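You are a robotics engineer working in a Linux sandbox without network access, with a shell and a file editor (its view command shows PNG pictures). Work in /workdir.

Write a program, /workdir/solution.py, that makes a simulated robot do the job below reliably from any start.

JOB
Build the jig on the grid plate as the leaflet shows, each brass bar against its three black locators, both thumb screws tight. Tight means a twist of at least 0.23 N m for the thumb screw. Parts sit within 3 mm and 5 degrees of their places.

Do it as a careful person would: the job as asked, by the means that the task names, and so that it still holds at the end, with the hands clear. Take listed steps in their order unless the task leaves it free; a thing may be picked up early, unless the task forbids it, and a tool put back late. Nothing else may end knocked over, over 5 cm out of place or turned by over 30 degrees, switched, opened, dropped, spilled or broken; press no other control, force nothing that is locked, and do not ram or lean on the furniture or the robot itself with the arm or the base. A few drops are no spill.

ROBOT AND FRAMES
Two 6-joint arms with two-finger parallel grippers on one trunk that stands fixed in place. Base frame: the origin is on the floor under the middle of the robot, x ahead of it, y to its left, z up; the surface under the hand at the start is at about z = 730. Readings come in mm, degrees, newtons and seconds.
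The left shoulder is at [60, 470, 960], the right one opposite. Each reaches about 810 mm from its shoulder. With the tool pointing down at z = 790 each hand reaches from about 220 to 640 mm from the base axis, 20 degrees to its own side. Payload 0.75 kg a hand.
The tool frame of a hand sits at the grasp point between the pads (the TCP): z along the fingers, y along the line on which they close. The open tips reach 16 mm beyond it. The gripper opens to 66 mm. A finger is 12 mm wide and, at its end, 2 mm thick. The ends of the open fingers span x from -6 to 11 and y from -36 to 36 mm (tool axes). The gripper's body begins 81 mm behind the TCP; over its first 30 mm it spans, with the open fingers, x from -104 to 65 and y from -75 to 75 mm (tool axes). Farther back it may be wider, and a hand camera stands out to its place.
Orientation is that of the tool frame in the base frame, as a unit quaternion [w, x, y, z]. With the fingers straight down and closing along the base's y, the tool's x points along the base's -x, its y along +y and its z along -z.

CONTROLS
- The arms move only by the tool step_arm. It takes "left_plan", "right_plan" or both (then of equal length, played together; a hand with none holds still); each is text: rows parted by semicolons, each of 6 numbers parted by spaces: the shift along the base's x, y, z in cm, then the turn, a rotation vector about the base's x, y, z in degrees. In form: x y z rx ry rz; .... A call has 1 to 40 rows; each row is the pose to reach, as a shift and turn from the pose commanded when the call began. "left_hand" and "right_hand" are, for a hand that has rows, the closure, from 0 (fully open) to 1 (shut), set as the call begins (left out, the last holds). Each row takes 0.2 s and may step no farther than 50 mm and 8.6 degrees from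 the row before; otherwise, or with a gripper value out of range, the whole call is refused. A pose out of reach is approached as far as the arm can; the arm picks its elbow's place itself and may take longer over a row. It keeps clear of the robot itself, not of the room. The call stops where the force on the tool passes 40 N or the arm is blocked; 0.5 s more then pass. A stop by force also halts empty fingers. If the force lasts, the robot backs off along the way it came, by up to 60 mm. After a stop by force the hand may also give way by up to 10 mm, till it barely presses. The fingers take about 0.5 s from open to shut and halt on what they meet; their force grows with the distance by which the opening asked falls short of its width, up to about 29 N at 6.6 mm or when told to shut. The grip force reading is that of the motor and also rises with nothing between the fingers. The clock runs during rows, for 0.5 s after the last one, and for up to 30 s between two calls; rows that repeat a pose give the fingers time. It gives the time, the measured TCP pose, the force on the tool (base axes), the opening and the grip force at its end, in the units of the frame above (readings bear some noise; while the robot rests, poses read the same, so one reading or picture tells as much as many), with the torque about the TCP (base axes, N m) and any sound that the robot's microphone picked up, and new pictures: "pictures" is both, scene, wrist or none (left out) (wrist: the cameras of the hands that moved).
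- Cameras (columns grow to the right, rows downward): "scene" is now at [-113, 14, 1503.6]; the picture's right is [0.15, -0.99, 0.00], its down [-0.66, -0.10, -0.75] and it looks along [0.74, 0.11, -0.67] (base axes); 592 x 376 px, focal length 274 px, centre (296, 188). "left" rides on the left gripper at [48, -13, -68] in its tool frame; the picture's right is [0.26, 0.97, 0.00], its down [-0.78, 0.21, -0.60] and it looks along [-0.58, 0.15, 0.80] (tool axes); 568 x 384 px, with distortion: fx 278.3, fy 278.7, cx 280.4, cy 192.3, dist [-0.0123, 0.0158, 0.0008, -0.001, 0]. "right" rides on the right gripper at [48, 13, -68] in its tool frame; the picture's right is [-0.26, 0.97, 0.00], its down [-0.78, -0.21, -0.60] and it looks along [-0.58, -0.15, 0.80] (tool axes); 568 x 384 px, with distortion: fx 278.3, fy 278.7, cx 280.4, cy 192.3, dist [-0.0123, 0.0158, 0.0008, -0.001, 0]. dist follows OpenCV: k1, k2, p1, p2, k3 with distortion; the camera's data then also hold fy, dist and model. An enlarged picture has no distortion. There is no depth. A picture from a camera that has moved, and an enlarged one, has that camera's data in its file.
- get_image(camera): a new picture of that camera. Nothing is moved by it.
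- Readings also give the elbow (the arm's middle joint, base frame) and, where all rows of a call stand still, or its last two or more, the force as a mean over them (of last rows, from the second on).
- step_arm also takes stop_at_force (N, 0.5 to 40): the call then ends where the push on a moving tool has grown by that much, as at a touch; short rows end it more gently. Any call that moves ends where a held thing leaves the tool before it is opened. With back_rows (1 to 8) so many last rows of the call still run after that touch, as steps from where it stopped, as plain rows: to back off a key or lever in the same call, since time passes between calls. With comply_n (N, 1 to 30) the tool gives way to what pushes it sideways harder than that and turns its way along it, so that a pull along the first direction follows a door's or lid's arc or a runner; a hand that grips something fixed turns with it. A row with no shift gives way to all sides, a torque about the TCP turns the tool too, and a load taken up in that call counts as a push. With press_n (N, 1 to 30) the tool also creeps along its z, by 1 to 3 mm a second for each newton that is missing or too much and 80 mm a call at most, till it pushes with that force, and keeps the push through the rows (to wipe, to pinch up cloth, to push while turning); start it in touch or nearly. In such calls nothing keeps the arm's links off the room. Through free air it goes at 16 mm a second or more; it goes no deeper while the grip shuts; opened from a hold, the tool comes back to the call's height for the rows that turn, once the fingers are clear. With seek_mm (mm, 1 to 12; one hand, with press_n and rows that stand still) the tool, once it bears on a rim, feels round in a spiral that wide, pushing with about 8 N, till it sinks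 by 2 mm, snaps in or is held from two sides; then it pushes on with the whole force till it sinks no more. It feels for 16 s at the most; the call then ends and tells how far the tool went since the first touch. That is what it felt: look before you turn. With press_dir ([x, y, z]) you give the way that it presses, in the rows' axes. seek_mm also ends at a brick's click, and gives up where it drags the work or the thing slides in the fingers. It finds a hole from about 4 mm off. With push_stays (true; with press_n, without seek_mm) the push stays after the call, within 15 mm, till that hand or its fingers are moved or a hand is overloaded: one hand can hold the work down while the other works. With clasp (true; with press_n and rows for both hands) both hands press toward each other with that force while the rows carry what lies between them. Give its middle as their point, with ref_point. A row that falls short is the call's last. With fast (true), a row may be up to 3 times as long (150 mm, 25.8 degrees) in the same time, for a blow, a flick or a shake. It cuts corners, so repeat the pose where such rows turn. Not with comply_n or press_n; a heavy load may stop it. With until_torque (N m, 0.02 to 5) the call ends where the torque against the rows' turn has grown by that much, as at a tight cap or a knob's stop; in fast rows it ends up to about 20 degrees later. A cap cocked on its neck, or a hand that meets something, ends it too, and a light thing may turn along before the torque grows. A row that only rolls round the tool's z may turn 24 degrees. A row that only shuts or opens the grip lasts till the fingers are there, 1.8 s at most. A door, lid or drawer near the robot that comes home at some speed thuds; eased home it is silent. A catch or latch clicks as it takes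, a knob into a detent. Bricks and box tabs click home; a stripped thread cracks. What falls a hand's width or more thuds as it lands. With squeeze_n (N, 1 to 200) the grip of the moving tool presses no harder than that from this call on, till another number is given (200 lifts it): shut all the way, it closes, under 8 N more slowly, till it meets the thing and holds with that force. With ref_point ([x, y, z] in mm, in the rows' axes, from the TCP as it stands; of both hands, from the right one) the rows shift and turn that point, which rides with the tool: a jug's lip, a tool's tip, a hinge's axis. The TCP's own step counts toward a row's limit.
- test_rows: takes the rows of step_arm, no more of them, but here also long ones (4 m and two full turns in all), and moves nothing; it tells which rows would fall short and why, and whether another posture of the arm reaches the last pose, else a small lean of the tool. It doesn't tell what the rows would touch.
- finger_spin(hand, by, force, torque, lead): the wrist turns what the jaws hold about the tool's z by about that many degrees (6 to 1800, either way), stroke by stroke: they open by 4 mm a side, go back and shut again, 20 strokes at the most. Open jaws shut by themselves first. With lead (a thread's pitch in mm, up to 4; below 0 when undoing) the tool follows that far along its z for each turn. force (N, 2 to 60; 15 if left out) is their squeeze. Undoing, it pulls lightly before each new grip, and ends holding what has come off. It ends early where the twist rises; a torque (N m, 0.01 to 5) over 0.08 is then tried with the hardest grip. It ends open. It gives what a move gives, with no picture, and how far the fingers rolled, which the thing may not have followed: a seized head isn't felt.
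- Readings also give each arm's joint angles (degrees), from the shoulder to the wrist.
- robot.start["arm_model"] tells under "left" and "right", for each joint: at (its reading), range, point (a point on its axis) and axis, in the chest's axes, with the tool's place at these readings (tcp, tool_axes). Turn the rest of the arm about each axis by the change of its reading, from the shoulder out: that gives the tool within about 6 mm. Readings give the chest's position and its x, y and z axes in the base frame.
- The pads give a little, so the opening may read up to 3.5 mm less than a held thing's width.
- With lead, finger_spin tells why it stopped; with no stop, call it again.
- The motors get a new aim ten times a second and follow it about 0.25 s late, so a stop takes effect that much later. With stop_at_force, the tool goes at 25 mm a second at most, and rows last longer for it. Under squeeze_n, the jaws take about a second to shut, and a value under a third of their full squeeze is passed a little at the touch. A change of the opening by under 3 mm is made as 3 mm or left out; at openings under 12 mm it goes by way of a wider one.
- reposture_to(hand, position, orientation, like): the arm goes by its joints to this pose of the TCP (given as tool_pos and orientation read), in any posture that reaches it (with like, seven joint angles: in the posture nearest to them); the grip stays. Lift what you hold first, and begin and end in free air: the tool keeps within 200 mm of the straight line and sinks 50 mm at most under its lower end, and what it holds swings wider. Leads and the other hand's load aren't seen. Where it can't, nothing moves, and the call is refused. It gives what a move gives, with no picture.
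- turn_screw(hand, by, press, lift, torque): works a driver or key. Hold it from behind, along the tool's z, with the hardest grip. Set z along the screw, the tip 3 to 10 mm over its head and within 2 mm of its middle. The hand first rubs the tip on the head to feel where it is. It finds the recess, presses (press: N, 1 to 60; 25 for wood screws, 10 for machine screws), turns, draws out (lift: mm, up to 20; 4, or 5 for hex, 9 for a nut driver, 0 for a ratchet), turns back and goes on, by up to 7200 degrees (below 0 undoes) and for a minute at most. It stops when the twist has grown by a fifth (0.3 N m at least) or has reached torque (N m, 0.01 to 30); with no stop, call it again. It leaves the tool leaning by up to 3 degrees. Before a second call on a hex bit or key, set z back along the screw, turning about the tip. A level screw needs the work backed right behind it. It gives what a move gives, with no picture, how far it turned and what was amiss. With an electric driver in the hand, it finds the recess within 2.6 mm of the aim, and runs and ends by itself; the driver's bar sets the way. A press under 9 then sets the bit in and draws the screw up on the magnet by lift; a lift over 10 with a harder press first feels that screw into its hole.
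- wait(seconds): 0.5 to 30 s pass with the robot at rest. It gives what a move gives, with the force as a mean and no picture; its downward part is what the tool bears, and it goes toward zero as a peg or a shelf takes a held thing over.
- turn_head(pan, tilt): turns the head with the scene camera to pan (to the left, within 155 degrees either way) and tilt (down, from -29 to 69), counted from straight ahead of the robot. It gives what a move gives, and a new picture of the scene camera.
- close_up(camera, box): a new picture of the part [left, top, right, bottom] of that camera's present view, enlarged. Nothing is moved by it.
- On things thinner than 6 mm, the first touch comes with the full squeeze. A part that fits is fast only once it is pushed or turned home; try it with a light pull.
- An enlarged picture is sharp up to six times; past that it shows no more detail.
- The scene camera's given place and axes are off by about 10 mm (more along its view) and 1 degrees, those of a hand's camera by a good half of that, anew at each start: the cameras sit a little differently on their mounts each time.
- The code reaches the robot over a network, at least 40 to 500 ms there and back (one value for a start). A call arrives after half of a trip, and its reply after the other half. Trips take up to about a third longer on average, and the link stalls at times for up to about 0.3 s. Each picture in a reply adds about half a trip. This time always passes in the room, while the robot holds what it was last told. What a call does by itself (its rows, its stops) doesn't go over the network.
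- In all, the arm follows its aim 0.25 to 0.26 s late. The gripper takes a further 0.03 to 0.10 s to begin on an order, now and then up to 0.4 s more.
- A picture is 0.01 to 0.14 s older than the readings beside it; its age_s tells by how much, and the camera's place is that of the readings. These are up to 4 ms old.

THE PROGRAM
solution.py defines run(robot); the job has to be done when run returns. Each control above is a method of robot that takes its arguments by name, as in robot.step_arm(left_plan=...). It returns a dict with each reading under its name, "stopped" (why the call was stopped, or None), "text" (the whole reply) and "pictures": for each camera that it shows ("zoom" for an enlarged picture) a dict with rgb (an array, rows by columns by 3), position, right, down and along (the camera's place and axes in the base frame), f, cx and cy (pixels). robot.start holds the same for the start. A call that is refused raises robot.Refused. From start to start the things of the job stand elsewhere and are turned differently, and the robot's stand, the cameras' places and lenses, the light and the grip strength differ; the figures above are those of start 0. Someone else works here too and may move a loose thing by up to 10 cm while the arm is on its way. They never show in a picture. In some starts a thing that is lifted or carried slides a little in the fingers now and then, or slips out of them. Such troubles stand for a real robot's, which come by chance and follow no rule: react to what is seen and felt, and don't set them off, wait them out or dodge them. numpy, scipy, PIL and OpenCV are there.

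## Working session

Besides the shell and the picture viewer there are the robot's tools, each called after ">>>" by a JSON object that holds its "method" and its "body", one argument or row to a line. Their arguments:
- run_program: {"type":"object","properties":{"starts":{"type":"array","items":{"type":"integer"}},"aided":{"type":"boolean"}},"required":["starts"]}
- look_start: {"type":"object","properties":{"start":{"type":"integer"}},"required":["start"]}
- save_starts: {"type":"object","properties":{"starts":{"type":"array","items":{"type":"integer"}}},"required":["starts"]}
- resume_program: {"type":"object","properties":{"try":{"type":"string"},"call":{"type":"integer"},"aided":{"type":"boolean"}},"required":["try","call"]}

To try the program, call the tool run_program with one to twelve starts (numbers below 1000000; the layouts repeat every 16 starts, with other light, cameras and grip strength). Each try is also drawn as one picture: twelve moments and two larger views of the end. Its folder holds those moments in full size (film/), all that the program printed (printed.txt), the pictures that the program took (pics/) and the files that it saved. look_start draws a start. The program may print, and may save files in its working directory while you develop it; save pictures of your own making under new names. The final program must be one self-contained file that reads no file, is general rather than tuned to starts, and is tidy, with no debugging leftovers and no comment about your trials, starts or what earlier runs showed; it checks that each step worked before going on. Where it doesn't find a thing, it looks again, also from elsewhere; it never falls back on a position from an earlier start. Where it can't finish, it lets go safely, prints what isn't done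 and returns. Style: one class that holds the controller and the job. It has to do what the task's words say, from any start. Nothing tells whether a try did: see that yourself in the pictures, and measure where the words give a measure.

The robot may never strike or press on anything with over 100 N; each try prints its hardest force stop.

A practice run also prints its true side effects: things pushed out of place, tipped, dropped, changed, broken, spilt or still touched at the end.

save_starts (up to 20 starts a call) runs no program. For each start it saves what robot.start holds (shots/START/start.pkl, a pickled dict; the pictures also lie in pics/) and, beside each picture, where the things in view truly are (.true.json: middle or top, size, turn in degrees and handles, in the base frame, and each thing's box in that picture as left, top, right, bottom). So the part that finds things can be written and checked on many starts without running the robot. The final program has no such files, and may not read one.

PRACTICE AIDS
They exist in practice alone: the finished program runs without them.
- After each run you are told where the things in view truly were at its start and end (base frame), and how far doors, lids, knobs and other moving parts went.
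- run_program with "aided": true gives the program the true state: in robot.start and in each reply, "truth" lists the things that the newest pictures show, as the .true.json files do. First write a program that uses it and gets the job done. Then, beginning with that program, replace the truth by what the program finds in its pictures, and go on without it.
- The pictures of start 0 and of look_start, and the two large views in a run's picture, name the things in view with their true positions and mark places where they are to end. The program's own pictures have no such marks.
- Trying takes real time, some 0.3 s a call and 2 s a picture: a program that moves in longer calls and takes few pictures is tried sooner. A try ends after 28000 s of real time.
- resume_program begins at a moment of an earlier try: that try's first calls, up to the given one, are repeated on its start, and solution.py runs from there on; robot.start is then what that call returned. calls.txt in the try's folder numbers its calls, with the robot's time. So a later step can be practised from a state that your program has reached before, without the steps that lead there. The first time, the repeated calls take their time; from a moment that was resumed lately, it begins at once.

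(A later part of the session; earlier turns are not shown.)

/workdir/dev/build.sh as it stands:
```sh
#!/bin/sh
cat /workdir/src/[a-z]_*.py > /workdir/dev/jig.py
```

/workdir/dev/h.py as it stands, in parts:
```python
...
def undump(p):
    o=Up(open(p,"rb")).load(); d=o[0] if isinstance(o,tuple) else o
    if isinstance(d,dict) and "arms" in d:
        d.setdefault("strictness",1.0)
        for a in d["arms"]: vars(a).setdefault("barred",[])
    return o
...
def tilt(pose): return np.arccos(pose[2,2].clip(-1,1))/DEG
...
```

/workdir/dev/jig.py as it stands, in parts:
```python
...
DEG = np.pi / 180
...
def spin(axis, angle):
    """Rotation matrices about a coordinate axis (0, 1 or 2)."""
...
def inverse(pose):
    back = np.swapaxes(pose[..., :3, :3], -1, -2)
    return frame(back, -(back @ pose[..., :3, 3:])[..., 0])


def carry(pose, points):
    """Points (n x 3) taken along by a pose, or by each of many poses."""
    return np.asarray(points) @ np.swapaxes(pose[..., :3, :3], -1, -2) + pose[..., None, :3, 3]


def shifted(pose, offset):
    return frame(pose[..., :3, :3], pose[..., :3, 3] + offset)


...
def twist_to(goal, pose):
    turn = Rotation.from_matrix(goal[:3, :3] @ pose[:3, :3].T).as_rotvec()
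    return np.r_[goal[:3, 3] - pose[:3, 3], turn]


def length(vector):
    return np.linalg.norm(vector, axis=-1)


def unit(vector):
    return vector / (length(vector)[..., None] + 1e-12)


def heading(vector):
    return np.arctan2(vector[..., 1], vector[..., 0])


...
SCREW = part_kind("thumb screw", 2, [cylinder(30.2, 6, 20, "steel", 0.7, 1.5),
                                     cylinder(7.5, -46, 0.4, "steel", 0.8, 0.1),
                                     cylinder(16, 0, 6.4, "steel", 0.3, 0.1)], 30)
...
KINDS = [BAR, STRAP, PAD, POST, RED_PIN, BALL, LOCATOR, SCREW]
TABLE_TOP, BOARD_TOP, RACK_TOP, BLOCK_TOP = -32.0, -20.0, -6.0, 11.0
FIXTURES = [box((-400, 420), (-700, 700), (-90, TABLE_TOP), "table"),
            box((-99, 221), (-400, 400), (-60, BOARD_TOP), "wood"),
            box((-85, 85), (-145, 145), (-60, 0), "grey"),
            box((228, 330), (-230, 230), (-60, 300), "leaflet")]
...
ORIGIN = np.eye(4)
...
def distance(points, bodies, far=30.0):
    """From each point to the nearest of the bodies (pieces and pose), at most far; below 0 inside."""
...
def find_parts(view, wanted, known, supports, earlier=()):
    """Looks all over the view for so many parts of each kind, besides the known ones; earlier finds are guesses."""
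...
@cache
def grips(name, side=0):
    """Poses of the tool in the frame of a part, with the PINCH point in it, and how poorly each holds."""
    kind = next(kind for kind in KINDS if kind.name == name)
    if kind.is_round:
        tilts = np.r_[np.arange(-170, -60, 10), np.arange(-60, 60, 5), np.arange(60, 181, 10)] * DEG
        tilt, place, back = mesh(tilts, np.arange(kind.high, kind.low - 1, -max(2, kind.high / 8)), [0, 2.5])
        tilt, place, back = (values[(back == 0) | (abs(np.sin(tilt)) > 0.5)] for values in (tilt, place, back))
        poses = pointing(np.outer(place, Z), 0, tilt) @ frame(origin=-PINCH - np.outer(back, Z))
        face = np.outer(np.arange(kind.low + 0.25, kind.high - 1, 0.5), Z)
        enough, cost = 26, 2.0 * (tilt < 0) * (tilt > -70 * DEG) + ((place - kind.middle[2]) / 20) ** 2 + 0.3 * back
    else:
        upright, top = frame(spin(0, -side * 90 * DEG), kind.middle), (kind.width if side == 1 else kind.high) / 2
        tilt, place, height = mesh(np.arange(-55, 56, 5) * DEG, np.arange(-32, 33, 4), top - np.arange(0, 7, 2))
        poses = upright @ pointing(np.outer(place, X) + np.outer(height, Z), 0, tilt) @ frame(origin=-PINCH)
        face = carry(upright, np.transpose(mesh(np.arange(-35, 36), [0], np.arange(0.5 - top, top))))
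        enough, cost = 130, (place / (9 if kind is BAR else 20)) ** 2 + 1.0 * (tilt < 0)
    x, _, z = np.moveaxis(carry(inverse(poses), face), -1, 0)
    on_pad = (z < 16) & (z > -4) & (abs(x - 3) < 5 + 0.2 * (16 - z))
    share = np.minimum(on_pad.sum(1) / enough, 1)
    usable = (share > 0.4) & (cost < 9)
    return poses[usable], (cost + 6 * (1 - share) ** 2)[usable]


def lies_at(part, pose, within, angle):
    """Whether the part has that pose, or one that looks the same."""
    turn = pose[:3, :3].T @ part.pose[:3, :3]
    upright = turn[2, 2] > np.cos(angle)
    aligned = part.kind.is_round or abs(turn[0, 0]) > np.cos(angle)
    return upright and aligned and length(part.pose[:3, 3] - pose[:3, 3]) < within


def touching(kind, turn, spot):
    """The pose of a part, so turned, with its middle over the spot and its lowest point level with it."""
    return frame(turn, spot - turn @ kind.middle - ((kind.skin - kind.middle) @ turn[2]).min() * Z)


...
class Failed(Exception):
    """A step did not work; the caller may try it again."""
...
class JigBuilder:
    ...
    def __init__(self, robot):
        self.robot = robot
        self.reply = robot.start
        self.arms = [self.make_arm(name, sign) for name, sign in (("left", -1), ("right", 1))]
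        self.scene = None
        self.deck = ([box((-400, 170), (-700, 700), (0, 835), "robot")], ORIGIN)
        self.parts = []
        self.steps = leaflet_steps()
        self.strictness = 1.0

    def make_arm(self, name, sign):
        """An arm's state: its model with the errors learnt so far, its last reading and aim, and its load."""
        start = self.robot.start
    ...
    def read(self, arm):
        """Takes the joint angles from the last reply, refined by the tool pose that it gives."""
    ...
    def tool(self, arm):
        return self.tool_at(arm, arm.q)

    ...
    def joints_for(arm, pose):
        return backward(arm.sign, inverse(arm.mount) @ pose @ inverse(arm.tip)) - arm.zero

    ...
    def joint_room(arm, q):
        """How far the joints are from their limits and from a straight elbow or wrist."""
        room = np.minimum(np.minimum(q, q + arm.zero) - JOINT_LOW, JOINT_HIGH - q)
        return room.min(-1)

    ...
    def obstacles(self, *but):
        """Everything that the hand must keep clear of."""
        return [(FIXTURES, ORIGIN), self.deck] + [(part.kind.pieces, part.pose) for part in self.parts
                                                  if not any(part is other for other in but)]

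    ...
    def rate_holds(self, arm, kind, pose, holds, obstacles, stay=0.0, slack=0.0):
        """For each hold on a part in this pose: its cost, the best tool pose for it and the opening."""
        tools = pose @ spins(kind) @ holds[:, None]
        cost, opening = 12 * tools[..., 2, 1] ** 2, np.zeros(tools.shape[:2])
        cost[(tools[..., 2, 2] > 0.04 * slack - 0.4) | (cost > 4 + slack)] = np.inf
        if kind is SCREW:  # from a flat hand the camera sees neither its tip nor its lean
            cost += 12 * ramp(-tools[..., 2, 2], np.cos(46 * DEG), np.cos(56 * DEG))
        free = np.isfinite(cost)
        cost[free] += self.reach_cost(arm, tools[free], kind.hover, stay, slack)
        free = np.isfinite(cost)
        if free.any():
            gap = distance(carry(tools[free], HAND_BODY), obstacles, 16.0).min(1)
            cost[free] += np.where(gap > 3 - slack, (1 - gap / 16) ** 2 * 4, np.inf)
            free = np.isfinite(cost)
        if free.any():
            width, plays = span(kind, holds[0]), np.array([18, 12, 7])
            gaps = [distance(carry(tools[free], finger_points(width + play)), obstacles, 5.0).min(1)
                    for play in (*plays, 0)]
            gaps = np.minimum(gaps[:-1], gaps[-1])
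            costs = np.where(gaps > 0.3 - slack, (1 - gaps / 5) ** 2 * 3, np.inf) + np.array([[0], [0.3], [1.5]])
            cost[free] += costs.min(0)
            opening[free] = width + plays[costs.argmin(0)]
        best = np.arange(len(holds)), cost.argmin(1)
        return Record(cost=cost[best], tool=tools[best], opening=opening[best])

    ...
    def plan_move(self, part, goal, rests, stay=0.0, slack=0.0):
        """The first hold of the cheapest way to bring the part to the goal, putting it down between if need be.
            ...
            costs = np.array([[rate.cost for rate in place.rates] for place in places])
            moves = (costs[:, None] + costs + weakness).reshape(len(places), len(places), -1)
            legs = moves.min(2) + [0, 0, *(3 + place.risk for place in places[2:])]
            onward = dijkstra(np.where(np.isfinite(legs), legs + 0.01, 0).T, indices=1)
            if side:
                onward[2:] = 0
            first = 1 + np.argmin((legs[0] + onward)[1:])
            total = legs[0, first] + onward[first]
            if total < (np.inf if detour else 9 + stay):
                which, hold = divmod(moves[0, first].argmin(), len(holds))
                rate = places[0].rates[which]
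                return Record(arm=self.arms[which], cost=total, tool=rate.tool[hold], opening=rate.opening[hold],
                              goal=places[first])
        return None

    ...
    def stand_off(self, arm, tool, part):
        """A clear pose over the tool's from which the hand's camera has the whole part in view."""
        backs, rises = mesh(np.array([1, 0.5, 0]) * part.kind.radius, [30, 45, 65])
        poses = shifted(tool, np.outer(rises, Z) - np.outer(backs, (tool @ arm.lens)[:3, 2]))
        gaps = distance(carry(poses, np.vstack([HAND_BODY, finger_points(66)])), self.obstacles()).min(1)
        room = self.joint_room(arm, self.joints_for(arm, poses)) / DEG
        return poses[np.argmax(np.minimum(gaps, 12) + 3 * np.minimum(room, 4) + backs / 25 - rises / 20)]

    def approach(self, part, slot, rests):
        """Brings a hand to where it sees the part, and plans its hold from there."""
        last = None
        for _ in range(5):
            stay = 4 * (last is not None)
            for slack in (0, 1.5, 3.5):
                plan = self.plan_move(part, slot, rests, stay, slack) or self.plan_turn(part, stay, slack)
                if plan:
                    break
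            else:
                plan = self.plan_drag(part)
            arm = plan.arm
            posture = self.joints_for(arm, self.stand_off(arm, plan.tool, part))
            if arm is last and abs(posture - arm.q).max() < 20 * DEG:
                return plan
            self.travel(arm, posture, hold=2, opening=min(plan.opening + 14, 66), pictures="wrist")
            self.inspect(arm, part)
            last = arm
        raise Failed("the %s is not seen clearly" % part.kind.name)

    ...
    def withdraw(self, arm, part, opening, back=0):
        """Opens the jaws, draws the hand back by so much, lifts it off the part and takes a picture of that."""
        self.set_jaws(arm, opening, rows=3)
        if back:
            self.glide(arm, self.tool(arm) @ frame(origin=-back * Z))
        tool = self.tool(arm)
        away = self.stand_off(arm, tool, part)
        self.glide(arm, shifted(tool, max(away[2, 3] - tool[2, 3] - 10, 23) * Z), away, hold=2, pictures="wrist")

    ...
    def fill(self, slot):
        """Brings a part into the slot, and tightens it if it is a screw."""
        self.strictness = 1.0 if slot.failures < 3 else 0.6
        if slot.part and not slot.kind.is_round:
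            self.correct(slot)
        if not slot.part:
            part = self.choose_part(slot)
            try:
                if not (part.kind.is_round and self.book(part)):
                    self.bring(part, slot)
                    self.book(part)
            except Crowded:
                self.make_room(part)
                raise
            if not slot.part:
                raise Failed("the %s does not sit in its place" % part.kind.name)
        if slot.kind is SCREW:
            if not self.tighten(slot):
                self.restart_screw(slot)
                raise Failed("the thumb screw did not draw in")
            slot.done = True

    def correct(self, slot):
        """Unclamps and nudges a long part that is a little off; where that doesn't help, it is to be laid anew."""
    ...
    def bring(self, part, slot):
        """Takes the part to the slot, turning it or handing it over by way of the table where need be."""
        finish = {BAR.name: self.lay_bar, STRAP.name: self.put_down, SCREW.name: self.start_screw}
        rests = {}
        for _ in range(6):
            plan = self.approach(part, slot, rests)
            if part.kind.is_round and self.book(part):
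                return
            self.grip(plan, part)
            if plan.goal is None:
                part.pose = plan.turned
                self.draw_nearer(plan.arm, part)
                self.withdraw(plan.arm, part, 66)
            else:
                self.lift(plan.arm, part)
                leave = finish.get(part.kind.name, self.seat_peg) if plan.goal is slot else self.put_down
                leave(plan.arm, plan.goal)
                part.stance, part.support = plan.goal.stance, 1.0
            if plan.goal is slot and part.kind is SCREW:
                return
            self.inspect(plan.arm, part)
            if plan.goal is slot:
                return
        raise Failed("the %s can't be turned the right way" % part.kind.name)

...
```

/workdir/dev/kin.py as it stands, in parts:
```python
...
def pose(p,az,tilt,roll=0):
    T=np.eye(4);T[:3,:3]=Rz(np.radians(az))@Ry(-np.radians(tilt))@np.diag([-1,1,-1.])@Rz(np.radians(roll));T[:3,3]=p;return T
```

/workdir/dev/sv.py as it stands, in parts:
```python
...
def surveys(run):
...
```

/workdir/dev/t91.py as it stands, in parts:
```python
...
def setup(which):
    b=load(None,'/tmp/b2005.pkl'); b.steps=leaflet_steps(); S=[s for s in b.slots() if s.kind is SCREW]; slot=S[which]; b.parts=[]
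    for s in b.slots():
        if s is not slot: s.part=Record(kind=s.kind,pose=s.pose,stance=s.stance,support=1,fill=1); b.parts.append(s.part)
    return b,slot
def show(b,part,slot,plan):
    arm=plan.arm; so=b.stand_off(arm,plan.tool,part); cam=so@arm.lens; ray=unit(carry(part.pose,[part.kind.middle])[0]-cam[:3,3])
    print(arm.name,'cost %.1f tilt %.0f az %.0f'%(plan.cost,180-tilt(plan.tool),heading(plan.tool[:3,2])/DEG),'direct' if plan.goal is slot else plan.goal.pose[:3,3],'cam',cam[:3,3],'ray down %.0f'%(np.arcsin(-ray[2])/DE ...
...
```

```bash
cd /workdir; for r in runs/0[123]*_*; do echo $r $(stat -c %y $r/solution.py | cut -c9-19) $(stat -c %y $r/calls.txt | cut -c12-19) $(stat -c %y $r/film.png 2>/dev/null| cut -c12-19) $(test -f $r/log.txt && stat -c %y $r/log.txt | cut -c12-19) $(tail -1 $r/calls.txt); done | tail -60; for r in runs/04[123]*; do echo $r $(stat -c '%w' $r | cut -c12-19) $(stat -c '%y' $r | cut -c12-19); done
```

```text
runs/015_start3 25 05:46:34 00:00:00 00:00:00 39 119.3 s step_arm
runs/015_start5 25 05:46:33 00:00:00 00:00:00 42 123.6 s step_arm
runs/016_start5 25 05:51:33 00:00:00 00:00:00 45 143.0 s step_arm
runs/017_start5 25 06:00:17 00:00:00 00:00:00 87 209.4 s step_arm
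runs/018_start5 25 06:17:45 00:00:00 00:00:00 06:19:04 60 161.7 s step_arm
runs/019_start5 25 06:20:28 00:00:00 00:00:00 06:23:47 85 224.2 s step_arm
runs/020_start5 25 06:26:10 00:00:00 00:00:00 93 231.6 s close_up
runs/021_start5 25 06:30:31 00:00:00 00:00:00 06:41:44 201 499.1 s close_up
runs/022_start5 25 06:43:50 00:00:00 00:00:00 06:53:45 239 571.0 s step_arm
runs/023_start5 25 06:56:05 00:00:00 00:00:00 06:58:54 245 590.5 s step_arm
runs/024_start5 25 07:01:03 00:00:00 00:00:00 07:07:03 279 745.5 s step_arm
runs/025_start5 25 07:09:02 00:00:00 00:00:00 07:17:55 300 783.2 s step_arm
runs/026_start0 25 07:25:32 00:00:00 00:00:00 07:47:14 401 832.1 s close_up
runs/026_start10 25 07:25:32 00:00:00 00:00:00 07:26:51 25 68.1 s step_arm
runs/026_start3 25 07:25:32 00:00:00 00:00:00 08:43:48 843 2089.2 s close_up
runs/026_start5 25 07:25:32 00:00:00 00:00:00 08:17:06 563 1392.9 s close_up
runs/027_start1 25 09:06:46 00:00:00 00:00:00 09:51:38 484 1145.8 s close_up
runs/027_start15 25 09:06:45 00:00:00 00:00:00 09:40:15 473 1011.4 s step_arm
runs/027_start4 25 09:06:46 00:00:00 00:00:00 09:54:42 543 1240.6 s close_up
runs/027_start9 25 09:06:46 00:00:00 00:00:00 09:38:32 433 965.2 s step_arm
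runs/028_start2 25 10:08:04 00:00:00 00:00:00 10:59:01 508 1164.3 s close_up
runs/028_start6 25 10:08:07 00:00:00 00:00:00 11:03:30 542 1251.8 s close_up
runs/028_start7 25 10:08:07 00:00:00 00:00:00 11:12:59 650 1614.3 s step_arm
runs/028_start8 25 10:08:07 00:00:00 00:00:00 11:05:16 563 1274.6 s close_up
runs/029_start25 25 11:27:25 00:00:00 00:00:00 12:23:41 527 1336.9 s close_up
runs/029_start29 25 11:27:24 00:00:00 00:00:00 12:30:09 645 1457.3 s close_up
runs/029_start30 25 11:27:25 00:00:00 00:00:00 12:23:41 569 1371.1 s close_up
runs/029_start31 25 11:27:27 00:00:00 00:00:00 12:22:32 642 1541.4 s step_arm
runs/030_start16 25 12:40:29 00:00:00 00:00:00 13:41:54 628 1434.4 s close_up
runs/030_start26 25 12:40:30 00:00:00 00:00:00 13:11:39 413 910.2 s close_up
runs/030_start27 25 12:40:29 00:00:00 00:00:00 13:26:21 499 1118.2 s close_up
runs/030_start28 25 12:40:29 00:00:00 00:00:00 13:34:17 597 1441.9 s close_up
runs/031_start15 25 14:52:09 00:00:00 00:00:00 15:33:03 443 1324.8 s close_up
runs/031_start3 25 14:52:08 00:00:00 00:00:00 16:07:32 947 2428.8 s close_up
runs/031_start5 25 14:52:08 00:00:00 00:00:00 15:44:19 664 1577.5 s close_up
runs/031_start7 25 14:52:09 00:00:00 00:00:00 16:04:19 865 2184.1 s close_up
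runs/032_start1011 25 16:24:22 00:00:00 00:00:00 524 1315.2 s close_up
runs/032_start1018 25 16:24:20 00:00:00 00:00:00 564 1463.3 s close_up
runs/032_start1020 25 16:24:22 00:00:00 00:00:00 451 1299.3 s close_up
runs/032_start1023 25 16:24:22 00:00:00 00:00:00 608 1400.1 s close_up
runs/033_start10 25 17:16:34 00:00:00 00:00:00 17:24:37 103 299.1 s step_arm
runs/033_start1023 25 17:17:10 00:00:00 00:00:00 17:20:22 49 101.5 s step_arm
runs/033_start15 25 17:16:36 00:00:00 00:00:00 17:24:14 98 283.9 s close_up
runs/033_start23 25 17:17:08 00:00:00 00:00:00 17:20:45 51 114.2 s step_arm
runs/033_start31 25 17:16:35 00:00:00 00:00:00 17:20:48 63 137.9 s step_arm
runs/033_start47 25 17:17:13 00:00:00 00:00:00 17:20:40 50 113.0 s step_arm
runs/033_start7 25 17:16:34 00:00:00 00:00:00 17:20:00 48 115.2 s step_arm
runs/033_start9 25 17:17:15 00:00:00 00:00:00 17:20:38 45 107.0 s step_arm
runs/034_start1008 25 17:30:33 00:00:00 00:00:00 647 1495.6 s close_up
runs/034_start1015 25 17:30:31 00:00:00 00:00:00 545 1493.8 s close_up
runs/034_start1017 25 17:30:33 00:00:00 00:00:00 580 1494.9 s close_up
runs/034_start1039 25 17:30:33 00:00:00 00:00:00 873 2058.9 s close_up
runs/035_start1008 25 18:59:56 00:00:00 00:00:00 19:31:14 450 1058.4 s close_up
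runs/035_start1015 25 18:59:56 00:00:00 00:00:00 19:20:22 363 757.5 s step_arm
runs/035_start1018 25 18:59:55 00:00:00 00:00:00 19:32:21 497 1116.2 s close_up
runs/035_start1039 25 18:59:56 00:00:00 00:00:00 19:35:16 544 1194.8 s close_up
runs/036_start1008 25 19:39:27 00:00:00 00:00:00 19:48:32 164 353.8 s get_image
runs/037_start1015 25 20:01:21 00:00:00 00:00:00 20:24:07 312 661.1 s close_up
runs/038_start1015 25 20:25:37 00:00:00 00:00:00 235 460.5 s close_up
runs/039_start1015 25 20:26:24 00:00:00 00:00:00 20:31:36 272 621.9 s step_arm
runs/041_start2000 20:38:51 21:38:26
runs/041_start2007 20:38:51 21:29:55
runs/041_start2009 20:38:50 21:45:03
runs/041_start2015 20:38:51 21:50:59
runs/042_start2003 21:54:06 22:49:53
runs/042_start2010 21:54:06 22:56:40
runs/042_start2012 21:54:06 22:44:34
runs/042_start2013 21:54:06 22:50:09
runs/043_start2005 22:59:29 00:02:06
runs/043_start2006 22:59:29 23:53:51
runs/043_start2014 22:59:28 23:53:26
runs/043_start2023 22:59:29 00:01:38
```

```bash
cd /workdir; python - <<'EOF'
def sub(f,a,b):
    s=open(f).read(); assert s.count(a)==1,(f,a,s.count(a)); open(f,'w').write(s.replace(a,b))
sub('src/e_grips.py','''((place - kind.middle[2]) / 20) ** 2 + 0.3 * back
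''','''((place - kind.middle[2]) / 20) ** 2 + 0.3 * back
        if kind is SCREW:  # seen end-on, its head hides its shank
            cost[abs(tilt + 30 * DEG) < 23 * DEG] = np.inf
''')
sub('src/n_plan.py','''np.cos(46 * DEG), np.cos(56 * DEG))
''','''np.cos(46 * DEG), np.cos(56 * DEG))
        if self.shunned:
            misses = abs(tools[:, :, None] - np.array(self.shunned)) / [0.35, 0.35, 0.35, 25]
            cost += 8 * (misses < 1).all((3, 4)).any(2)
''')
sub('src/o_actions.py','''            arm = plan.arm
            posture = self.joints_for(arm, self.stand_off(arm, plan.tool, part))
''','''            arm = plan.arm
            self.tried.append(plan.tool)
            posture = self.joints_for(arm, self.stand_off(arm, plan.tool, part))
''')
sub('src/m_control.py','''        self.strictness = 1.0
''','''        self.strictness = 1.0
        self.tried = []  # the holds planned since a slot was last filled
        self.shunned = []
''')
sub('src/q_main.py','''        """Brings a part into the slot, and tightens it if it is a screw."""
        self.strictness = 1.0 if slot.failures < 3 else 0.6
''','''        """Brings a part into the slot and tightens it if it is a screw; after three failures, by other holds."""
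        self.strictness, self.shunned = (1.0, []) if slot.failures < 3 else (0.6, list(self.tried))
''')
sub('src/q_main.py','''                raise Failed("the thumb screw did not draw in")
            slot.done = True
''','''                raise Failed("the thumb screw did not draw in")
            slot.done = True
        self.tried = []
''')
sub('src/q_main.py','''self.withdraw(plan.arm, part, 66)''','''self.withdraw(plan.arm, part, plan.opening)''')
sub('src/o_actions.py','''"""Opens the jaws, draws the hand back by so much,''','''"""Sets the jaws, draws the hand back by so much,''')
sub('dev/h.py','''d.setdefault("strictness",1.0)''','''d.setdefault("strictness",1.0); d.setdefault("tried",[]); d.setdefault("shunned",[])''')
EOF
sh dev/build.sh; diff versions/v3.py dev/jig.py; cd dev; cat > t92.py <<'EOF'
from t91 import *
import jig, importlib.util
from multiprocessing import Pool
src=open('/workdir/versions/v3.py').read(); a=src.index('@cache\ndef grips'); z=src.index('def lies_at')
ns=dict(vars(jig)); exec(src[a:z],ns); OLD,NEW=ns['grips'],jig.grips
def one(i):
    r=np.random.default_rng(i); b,slot=setup(i%2)
    while True:
        x,y=r.uniform(-200,110),r.uniform(-440,440); top=BOARD_TOP if x>-99 and abs(y)<400 else TABLE_TOP
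        part=Record(kind=SCREW,pose=touching(SCREW,spin(2,r.uniform(0,6.3))@spin(1,77*DEG),np.array([x,y,top])),stance='askew',support=1,fill=1)
        if distance(carry(part.pose,SCREW.skin),b.obstacles()).min()>-.3: break
    b.parts.append(part); out='%4.0f %4.0f y%4.0f'%(x,y,heading(part.pose[:3,2])/DEG)
    for g in (OLD,NEW):
        jig.grips=g; rests={}
        for slack in (0,1.5,3.5):
            plan=b.plan_move(part,slot,rests,0,slack)
            if plan: break
        if not plan: out+=' | none'; continue
        arm=plan.arm; cam=b.stand_off(arm,plan.tool,part)@arm.lens; ray=unit(carry(part.pose,[SCREW.middle])[0]-cam[:3,3]); ax=np.arccos(abs(ray@part.pose[:3,2]))/DEG
        out+=' | sl%.1f c%4.1f %s down%3.0f axis%3.0f'%(slack,plan.cost,'dir' if plan.goal is slot else 'via',np.arcsin(-ray[2])/DEG,ax)
    return out
for l in Pool(2).imap(one,range(44)): print(l,flush=True)
EOF
timeout 330 python t92.py; free -m
```

```text
844a845,846
>         if kind is SCREW:  # seen end-on, its head hides its shank
>             cost[abs(tilt + 30 * DEG) < 23 * DEG] = np.inf
948a951,952
>         self.tried = []  # the holds planned since a slot was last filled
>         self.shunned = []
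1232a1237,1239
>         if self.shunned:
>             misses = abs(tools[:, :, None] - np.array(self.shunned)) / [0.35, 0.35, 0.35, 25]
>             cost += 8 * (misses < 1).all((3, 4)).any(2)
1499a1507
>             self.tried.append(plan.tool)
1569c1577
<         """Opens the jaws, draws the hand back by so much, lifts it off the part and takes a picture of that."""
---
>         """Sets the jaws, draws the hand back by so much, lifts it off the part and takes a picture of that."""
1884,1885c1892,1893
<         """Brings a part into the slot, and tightens it if it is a screw."""
<         self.strictness = 1.0 if slot.failures < 3 else 0.6
---
>         """Brings a part into the slot and tightens it if it is a screw; after three failures, by other holds."""
>         self.strictness, self.shunned = (1.0, []) if slot.failures < 3 else (0.6, list(self.tried))
1903a1912
>         self.tried = []
1930c1939
<                 self.withdraw(plan.arm, part, 66)
---
>                 self.withdraw(plan.arm, part, plan.opening)
-195  276 y -31 | sl0.0 c 0.1 dir down 84 axis 73 | sl0.0 c 0.1 dir down 84 axis 73
  94 -166 y 153 | sl0.0 c 1.6 dir down 74 axis 76 | sl0.0 c 1.6 dir down 74 axis 76
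-119 -177 y -66 | sl0.0 c 2.0 dir down 90 axis 77 | sl0.0 c 2.0 dir down 90 axis 77
-173 -232 y -71 | sl0.0 c 0.0 dir down 78 axis 68 | sl0.0 c 0.0 dir down 78 axis 68
-175   94 y 136 | sl0.0 c 1.2 dir down 86 axis 78 | sl0.0 c 1.2 dir down 86 axis 78
  50  271 y-174 | sl0.0 c 0.3 dir down 86 axis 77 | sl0.0 c 0.3 dir down 86 axis 77
 -84  429 y-132 | sl0.0 c 0.6 dir down 78 axis 77 | sl0.0 c 0.6 dir down 78 axis 77
-130 -176 y -45 | sl0.0 c 0.2 dir down 82 axis 77 | sl0.0 c 0.2 dir down 82 axis 77
  44  326 y 141 | sl0.0 c 0.6 dir down 77 axis 73 | sl0.0 c 0.6 dir down 77 axis 73
  70 -188 y-142 | sl0.0 c 0.3 dir down 82 axis 76 | sl0.0 c 0.3 dir down 82 axis 76
  96 -257 y -61 | sl0.0 c 1.9 dir down 89 axis 76 | sl0.0 c 1.9 dir down 89 axis 76
-160   -1 y-143 | sl0.0 c 0.3 dir down 82 axis 76 | sl0.0 c 0.3 dir down 82 axis 76
-122  393 y  68 | sl0.0 c 1.7 dir down 86 axis 76 | sl0.0 c 1.7 dir down 86 axis 76
  68  313 y -67 | sl0.0 c 4.7 dir down 70 axis 77 | sl0.0 c 4.7 dir down 70 axis 77
  36  190 y 169 | sl0.0 c 0.8 dir down 86 axis 78 | sl0.0 c 0.8 dir down 86 axis 78
-186   63 y  53 | sl0.0 c 0.3 dir down 86 axis 77 | sl0.0 c 0.3 dir down 86 axis 77
  49 -277 y-109 | sl0.0 c 1.5 dir down 74 axis 77 | sl0.0 c 1.5 dir down 74 axis 77
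  62 -298 y-159 | sl0.0 c 1.1 dir down 74 axis 76 | sl0.0 c 1.1 dir down 74 axis 76
-174  413 y-156 | sl0.0 c 6.0 dir down 32 axis 21 | sl0.0 c 8.7 dir down 77 axis 81
-181 -167 y-101 | sl0.0 c 0.1 dir down 80 axis 72 | sl0.0 c 0.1 dir down 80 axis 72
-169  428 y-109 | sl0.0 c 0.1 dir down 81 axis 68 | sl0.0 c 0.1 dir down 81 axis 68
-172  115 y  -6 | sl0.0 c 2.4 dir down 34 axis 22 | sl0.0 c 8.1 dir down 84 axis 81
  92  189 y -99 | sl0.0 c 4.5 via down 73 axis 61 | sl0.0 c 4.5 via down 73 axis 61
-165  135 y -52 | sl0.0 c 1.9 dir down 86 axis 78 | sl0.0 c 1.9 dir down 86 axis 78
  71 -364 y -92 | sl0.0 c 0.3 dir down 82 axis 76 | sl0.0 c 0.3 dir down 82 axis 76
-150 -440 y  78 | sl0.0 c 0.1 dir down 80 axis 72 | sl0.0 c 0.1 dir down 80 axis 72
-145    6 y 123 | sl0.0 c 1.3 dir down 86 axis 77 | sl0.0 c 1.3 dir down 86 axis 77
-197 -265 y 106 | sl0.0 c 0.0 dir down 78 axis 68 | sl0.0 c 0.0 dir down 78 axis 68
  64  339 y -84 | sl0.0 c 0.7 dir down 78 axis 77 | sl0.0 c 0.7 dir down 78 axis 77
-184    6 y-173 | sl0.0 c 2.0 dir down 36 axis 25 | sl0.0 c 4.0 via down 57 axis 45
-127  -62 y  33 | sl0.0 c 4.0 via down 60 axis 74 | sl0.0 c 4.0 via down 60 axis 74
  80 -380 y-117 | sl0.0 c 0.1 dir down 78 axis 68 | sl0.0 c 0.1 dir down 78 axis 68
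-150   64 y 136 | sl0.0 c 0.8 dir down 81 axis 68 | sl0.0 c 0.8 dir down 81 axis 68
-165 -138 y   6 | sl0.0 c 2.1 dir down 35 axis 24 | sl0.0 c 5.9 dir down 81 axis 81
-199  328 y  88 | sl0.0 c 0.7 dir down 78 axis 77 | sl0.0 c 0.7 dir down 78 axis 77
  94 -355 y   0 | sl0.0 c 4.0 via down 60 axis 74 | sl0.0 c 4.0 via down 60 axis 74
-144  -90 y -37 | sl0.0 c 0.3 dir down 82 axis 76 | sl0.0 c 0.3 dir down 82 axis 76
 104 -383 y  66 | sl0.0 c 5.9 dir down 65 axis 78 | sl0.0 c 5.9 dir down 65 axis 78
-159   74 y-165 | sl0.0 c 1.8 dir down 86 axis 79 | sl0.0 c 1.8 dir down 86 axis 79
-153 -238 y -21 | sl0.0 c 0.1 dir down 80 axis 72 | sl0.0 c 0.1 dir down 80 axis 72
-182  168 y -27 | sl0.0 c 1.8 dir down 86 axis 78 | sl0.0 c 1.8 dir down 86 axis 78
  96  236 y  45 | sl0.0 c 7.7 dir down 69 axis 76 | sl0.0 c 7.7 dir down 69 axis 76
-130   48 y  23 | sl0.0 c 4.0 via down 86 axis 78 | sl0.0 c 4.0 via down 86 axis 78
-199 -168 y -16 | sl0.0 c 0.1 dir down 80 axis 72 | sl0.0 c 0.1 dir down 80 axis 72
               total        used        free      shared  buff/cache   available
Mem:            3984         343        3519          13         376        3641
Swap:              0           0           0
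```

```bash
cd /workdir/dev; cat > t93.py <<'EOF'
from t91 import *
import jig
def one(i):
    r=np.random.default_rng(i); b,slot=setup(i%2)
    while True:
        x,y=r.uniform(-200,110),r.uniform(-440,440); top=BOARD_TOP if x>-99 and abs(y)<400 else TABLE_TOP
        part=Record(kind=SCREW,pose=touching(SCREW,spin(2,r.uniform(0,6.3))@spin(1,77*DEG),np.array([x,y,top])),stance='askew',support=1,fill=1)
        if distance(carry(part.pose,SCREW.skin),b.obstacles()).min()>-.3: break
    b.parts.append(part); plan=b.plan_move(part,slot,{}); arm=plan.arm; hold=inverse(part.pose)@plan.tool
    H,W=grips(SCREW.name); k=np.argmin(abs(H[:,2]-hold[2]).sum(1))
    g=b.rate_holds(arm,SCREW,slot.pose,H[k:k+1],b.obstacles(part)); p=b.rate_holds(arm,SCREW,part.pose,H[k:k+1],b.obstacles(part))
    print(i,arm.name,'total %.1f weak %.1f pick %.1f (tilt %.0f room %.0f) goal %.1f (tilt %.0f room %.0f)'%(plan.cost,W[k],p.cost[0],180-tilt(p.tool[0]),b.joint_room(arm,b.joints_for(arm,p.tool[0]))/DEG,g.cost[0],180-tilt(g.tool[0]),b.joint_room(arm,b.joints_for(arm,g.tool[0]))/DEG))
    b.shunned=[plan.tool]; q=b.plan_move(part,slot,{}); print('    shunned ->','%.1f'%q.cost,'dir' if q.goal is slot else 'via', 'turn %.0f'%(length(twist_to(q.tool,plan.tool)[3:])/DEG))
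for i in (13,18,21,33,37,41,0): one(i)
EOF
python t93.py
```

```text
13 left total 4.7 weak 0.8 pick 3.7 (tilt 36 room 5) goal 0.2 (tilt 45 room 14)
    shunned -> 4.0 via turn 177
18 left total 8.7 weak 0.8 pick 3.4 (tilt 32 room 8) goal 4.6 (tilt 50 room 30)
    shunned -> 4.0 via turn 177
21 left total 8.1 weak 0.8 pick 2.6 (tilt 28 room 23) goal 4.7 (tilt 50 room 14)
    shunned -> 4.0 via turn 177
33 right total 5.9 weak 0.0 pick 1.2 (tilt 27 room 23) goal 4.7 (tilt 50 room 30)
    shunned -> 4.0 via turn 180
37 right total 5.9 weak 0.9 pick 4.6 (tilt 36 room 4) goal 0.4 (tilt 45 room 27)
    shunned -> 4.0 via turn 172
41 left total 7.7 weak 1.0 pick 6.6 (tilt 41 room 5) goal 0.2 (tilt 45 room 14)
    shunned -> 4.3 via turn 62
0 left total 0.1 weak 0.0 pick 0.0 (tilt 37 room 29) goal 0.0 (tilt 40 room 30)
    shunned -> 6.1 dir turn 30
```

```bash
cd /workdir; python - <<'EOF'
import glob,re
for f in sorted(glob.glob('runs/0[23]*/log.txt')):
    L=open(f,errors='ignore').read().split('\n'); cur=None; blocks=[]
    for l in L:
        if 'FILL' in l:
            cur=[l] if 'screw' in l else None
            if cur: blocks.append(cur)
        elif cur: cur.append(l)
    for B in blocks:
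        plans=[l.split('plan ')[1][:-5] for l in B if ' plan ' in l and 'None' not in l]
        lying=any('look thumb' in l and 'askew' in l for l in B[:8])
        if lying or any('via' in p for p in plans):
            end=[l.split('FAILED')[1][:45] for l in B if 'FAILED' in l]
            print(f[5:-8],B[0].split()[0],' ; '.join(re.sub(r' op\d+| az-?\d+|\(.*\)','',p) for p in plans[-3:]),'|',sum('entered' in l for l in B),end)
EOF
```

```text
026_start3 c524 left c1.4 tilt36 direct ; left c4.0 tilt33 direct ; left c5.4 tilt36 direct | 0 [' the strap is not where it was']
026_start3 c553 left c0.0 tilt43 direct ; left c0.5 tilt43 direct | 0 [' the thumb screw does not draw in']
026_start3 c673 right c0.6 tilt43 direct ; right c1.0 tilt44 direct | 0 [' the thumb screw does not draw in']
026_start5 c319 left c0.9 tilt31 direct ; left c1.7 tilt30 direct | 0 [' the strap is not where it was']
026_start5 c340 left c0.1 tilt43 direct ; left c0.7 tilt39 direct | 0 []
027_start1 c389 left c4.3 tilt39 direct ; left c5.4 tilt37 direct | 1 []
027_start1 c434 right c1.9 tilt20 direct ; right c2.4 tilt20 direct | 1 []
027_start4 c439 left c0.9 tilt39 direct ; left c3.0 tilt40 direct | 1 []
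027_start4 c482 right c0.1 tilt18 direct ; right c0.8 tilt18 direct | 1 []
028_start2 c414 left c2.5 tilt34 direct ; left c3.3 tilt37 direct | 1 []
028_start2 c459 right c2.0 tilt21 direct ; right c3.4 tilt24 direct | 1 []
028_start6 c440 left c1.9 tilt40 direct ; left c2.5 tilt41 direct | 1 []
028_start6 c490 right c0.1 tilt29 direct ; right c0.8 tilt31 direct | 1 []
028_start7 c629 right c10.2 tilt12 via askew ; right c0.1 tilt42 direct ; right c0.8 tilt43 direct | 0 [' the right arm was stopped in row 6 (right ha']
028_start8 c458 left c0.1 tilt27 direct ; left c0.7 tilt29 direct | 1 []
029_start25 c474 right c0.1 tilt43 direct ; right c0.4 tilt43 direct | 1 []
029_start29 c527 left c0.0 tilt42 direct ; left c0.6 tilt44 direct | 1 []
029_start29 c576 right c0.1 tilt43 direct ; right c0.6 tilt43 direct | 1 []
029_start30 c473 left c0.9 tilt39 direct ; left c1.5 tilt41 direct | 1 []
029_start30 c517 right c0.1 tilt36 direct ; right c0.8 tilt33 direct | 1 []
030_start16 c467 left c1.7 tilt42 direct ; left c3.0 tilt42 direct | 1 []
030_start16 c533 right c0.1 tilt27 direct ; right c8.9 tilt50 via askew | 0 [' the thumb screw is not where it was']
030_start16 c544 right c0.0 tilt32 direct ; right c2.0 tilt47 direct | 1 []
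030_start27 c394 left c0.0 tilt42 direct ; left c0.6 tilt43 direct | 1 []
030_start28 c418 left c0.0 tilt30 direct ; left c0.3 tilt31 direct | 1 []
031_start3 c662 left c2.0 tilt35 direct ; left c4.0 tilt38 direct | 0 [' the thumb screw is not held well']
031_start3 c680 left c0.4 tilt19 direct ; left c1.3 tilt18 direct | 0 [' the thumb screw is not held well']
031_start3 c699 right c0.6 tilt43 direct ; right c0.9 tilt44 direct | 0 [' the thumb screw is not held well']
031_start3 c717 right c6.1 tilt50 via askew ; right c0.1 tilt19 direct ; right c0.6 tilt18 direct | 1 []
031_start3 c785  | 0 [' no loose thumb screw is seen']
031_start3 c881  | 0 [' no loose thumb screw is seen']
031_start3 c913  | 0 [' no loose thumb screw is seen']
031_start5 c573 left c0.9 tilt30 direct ; left c1.2 tilt29 direct | 0 [' the thumb screw is not held well']
031_start5 c589 left c1.0 tilt23 direct ; left c2.0 tilt23 direct | 0 [' the thumb screw is not held well']
031_start5 c621 right c0.1 tilt52 direct ; right c0.6 tilt52 direct | 1 []
031_start5 c640 left c0.6 tilt38 direct ; left c0.9 tilt38 direct | 1 []
031_start7 c765 left c4.0 tilt17 via askew ; left c4.9 tilt27 via askew | 0 [' the thumb screw is not held well']
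031_start7 c784 right c5.1 tilt7 direct ; right c6.9 tilt6 direct | 0 [' the thumb screw is not held well']
031_start7 c802 right c9.5 tilt27 via askew ; right c0.0 tilt43 direct ; right c0.4 tilt43 direct | 1 []
031_start7 c837 left c0.1 tilt18 direct ; left c0.6 tilt18 direct | 1 []
035_start1008 c318 left c3.5 tilt47 direct ; left c4.7 tilt47 direct | 1 []
035_start1015 c326 right c12.3 tilt22 via askew ; right c0.1 tilt33 direct ; right c0.6 tilt33 direct | 1 [' CRASH Traceback (most recent call last):']
035_start1018 c390 left c0.7 tilt43 direct ; left c1.6 tilt43 direct | 1 []
035_start1039 c395 right c0.2 tilt46 direct ; right c2.9 tilt47 direct | 1 []
```

```bash
cd /workdir; python - <<'EOF'
def sub(f,a,b):
    s=open(f).read(); assert s.count(a)==1,(f,a,s.count(a)); open(f,'w').write(s.replace(a,b))
sub('src/n_plan.py','(np.inf if detour else 9 + stay)','(np.inf if detour else stay + (6 if kind is SCREW else 9))')
EOF
sh dev/build.sh; awk 'length>120' dev/jig.py; python -m pyflakes dev/jig.py 2>&1 | head; cd dev; cat > t94.py <<'EOF'
from sv import *
import resource
n,v=next(surveys('043_start2005')); print(v.rgb.shape, resource.getrusage(0).ru_maxrss/1e3)
t=time.process_time(); P=find_parts(v,[(k,k.count) for k in KINDS],[],[(FIXTURES,ORIGIN)]); print(len(P),time.process_time()-t,resource.getrusage(0).ru_maxrss/1e3)
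from t91 import *
b,slot=setup(1); part=undump('/tmp/f2005.pkl')[0]; b.parts.append(part); b.shunned=[shifted(ORIGIN,k*X) for k in range(40)]
b.arms[0].barred=[np.array([42,22,141,0,0,0])*DEG]
t=time.process_time(); plan=b.plan_move(part,slot,{}); show(b,part,slot,plan); print(time.process_time()-t,resource.getrusage(0).ru_maxrss/1e3)
EOF
python t94.py; cat /sys/fs/cgroup/memory.max /sys/fs/cgroup/memory.peak 2>/dev/null
```

```text
python3.13: No module named pyflakes
(744, 1760, 3) 163.024
20 11.913986597000001 493.804
left cost 4.1 tilt 11 az 167 [-185.     12.67  -18.  ] cam [-203.18  311.26  158.7 ] ray down 70 to axis 71 [ 22.  27. 118.   3.  46.  31.] [ 26.  13. 119.   3.  59.  35.]
11.757507146 493.804
```

```bash
cd /workdir; cp dev/jig.py versions/v4.py; cp dev/jig.py solution.py; python -c "import ast;ast.parse(open('solution.py').read())"; diff versions/v3.py solution.py | grep -c '^>'
```

```text
14
```

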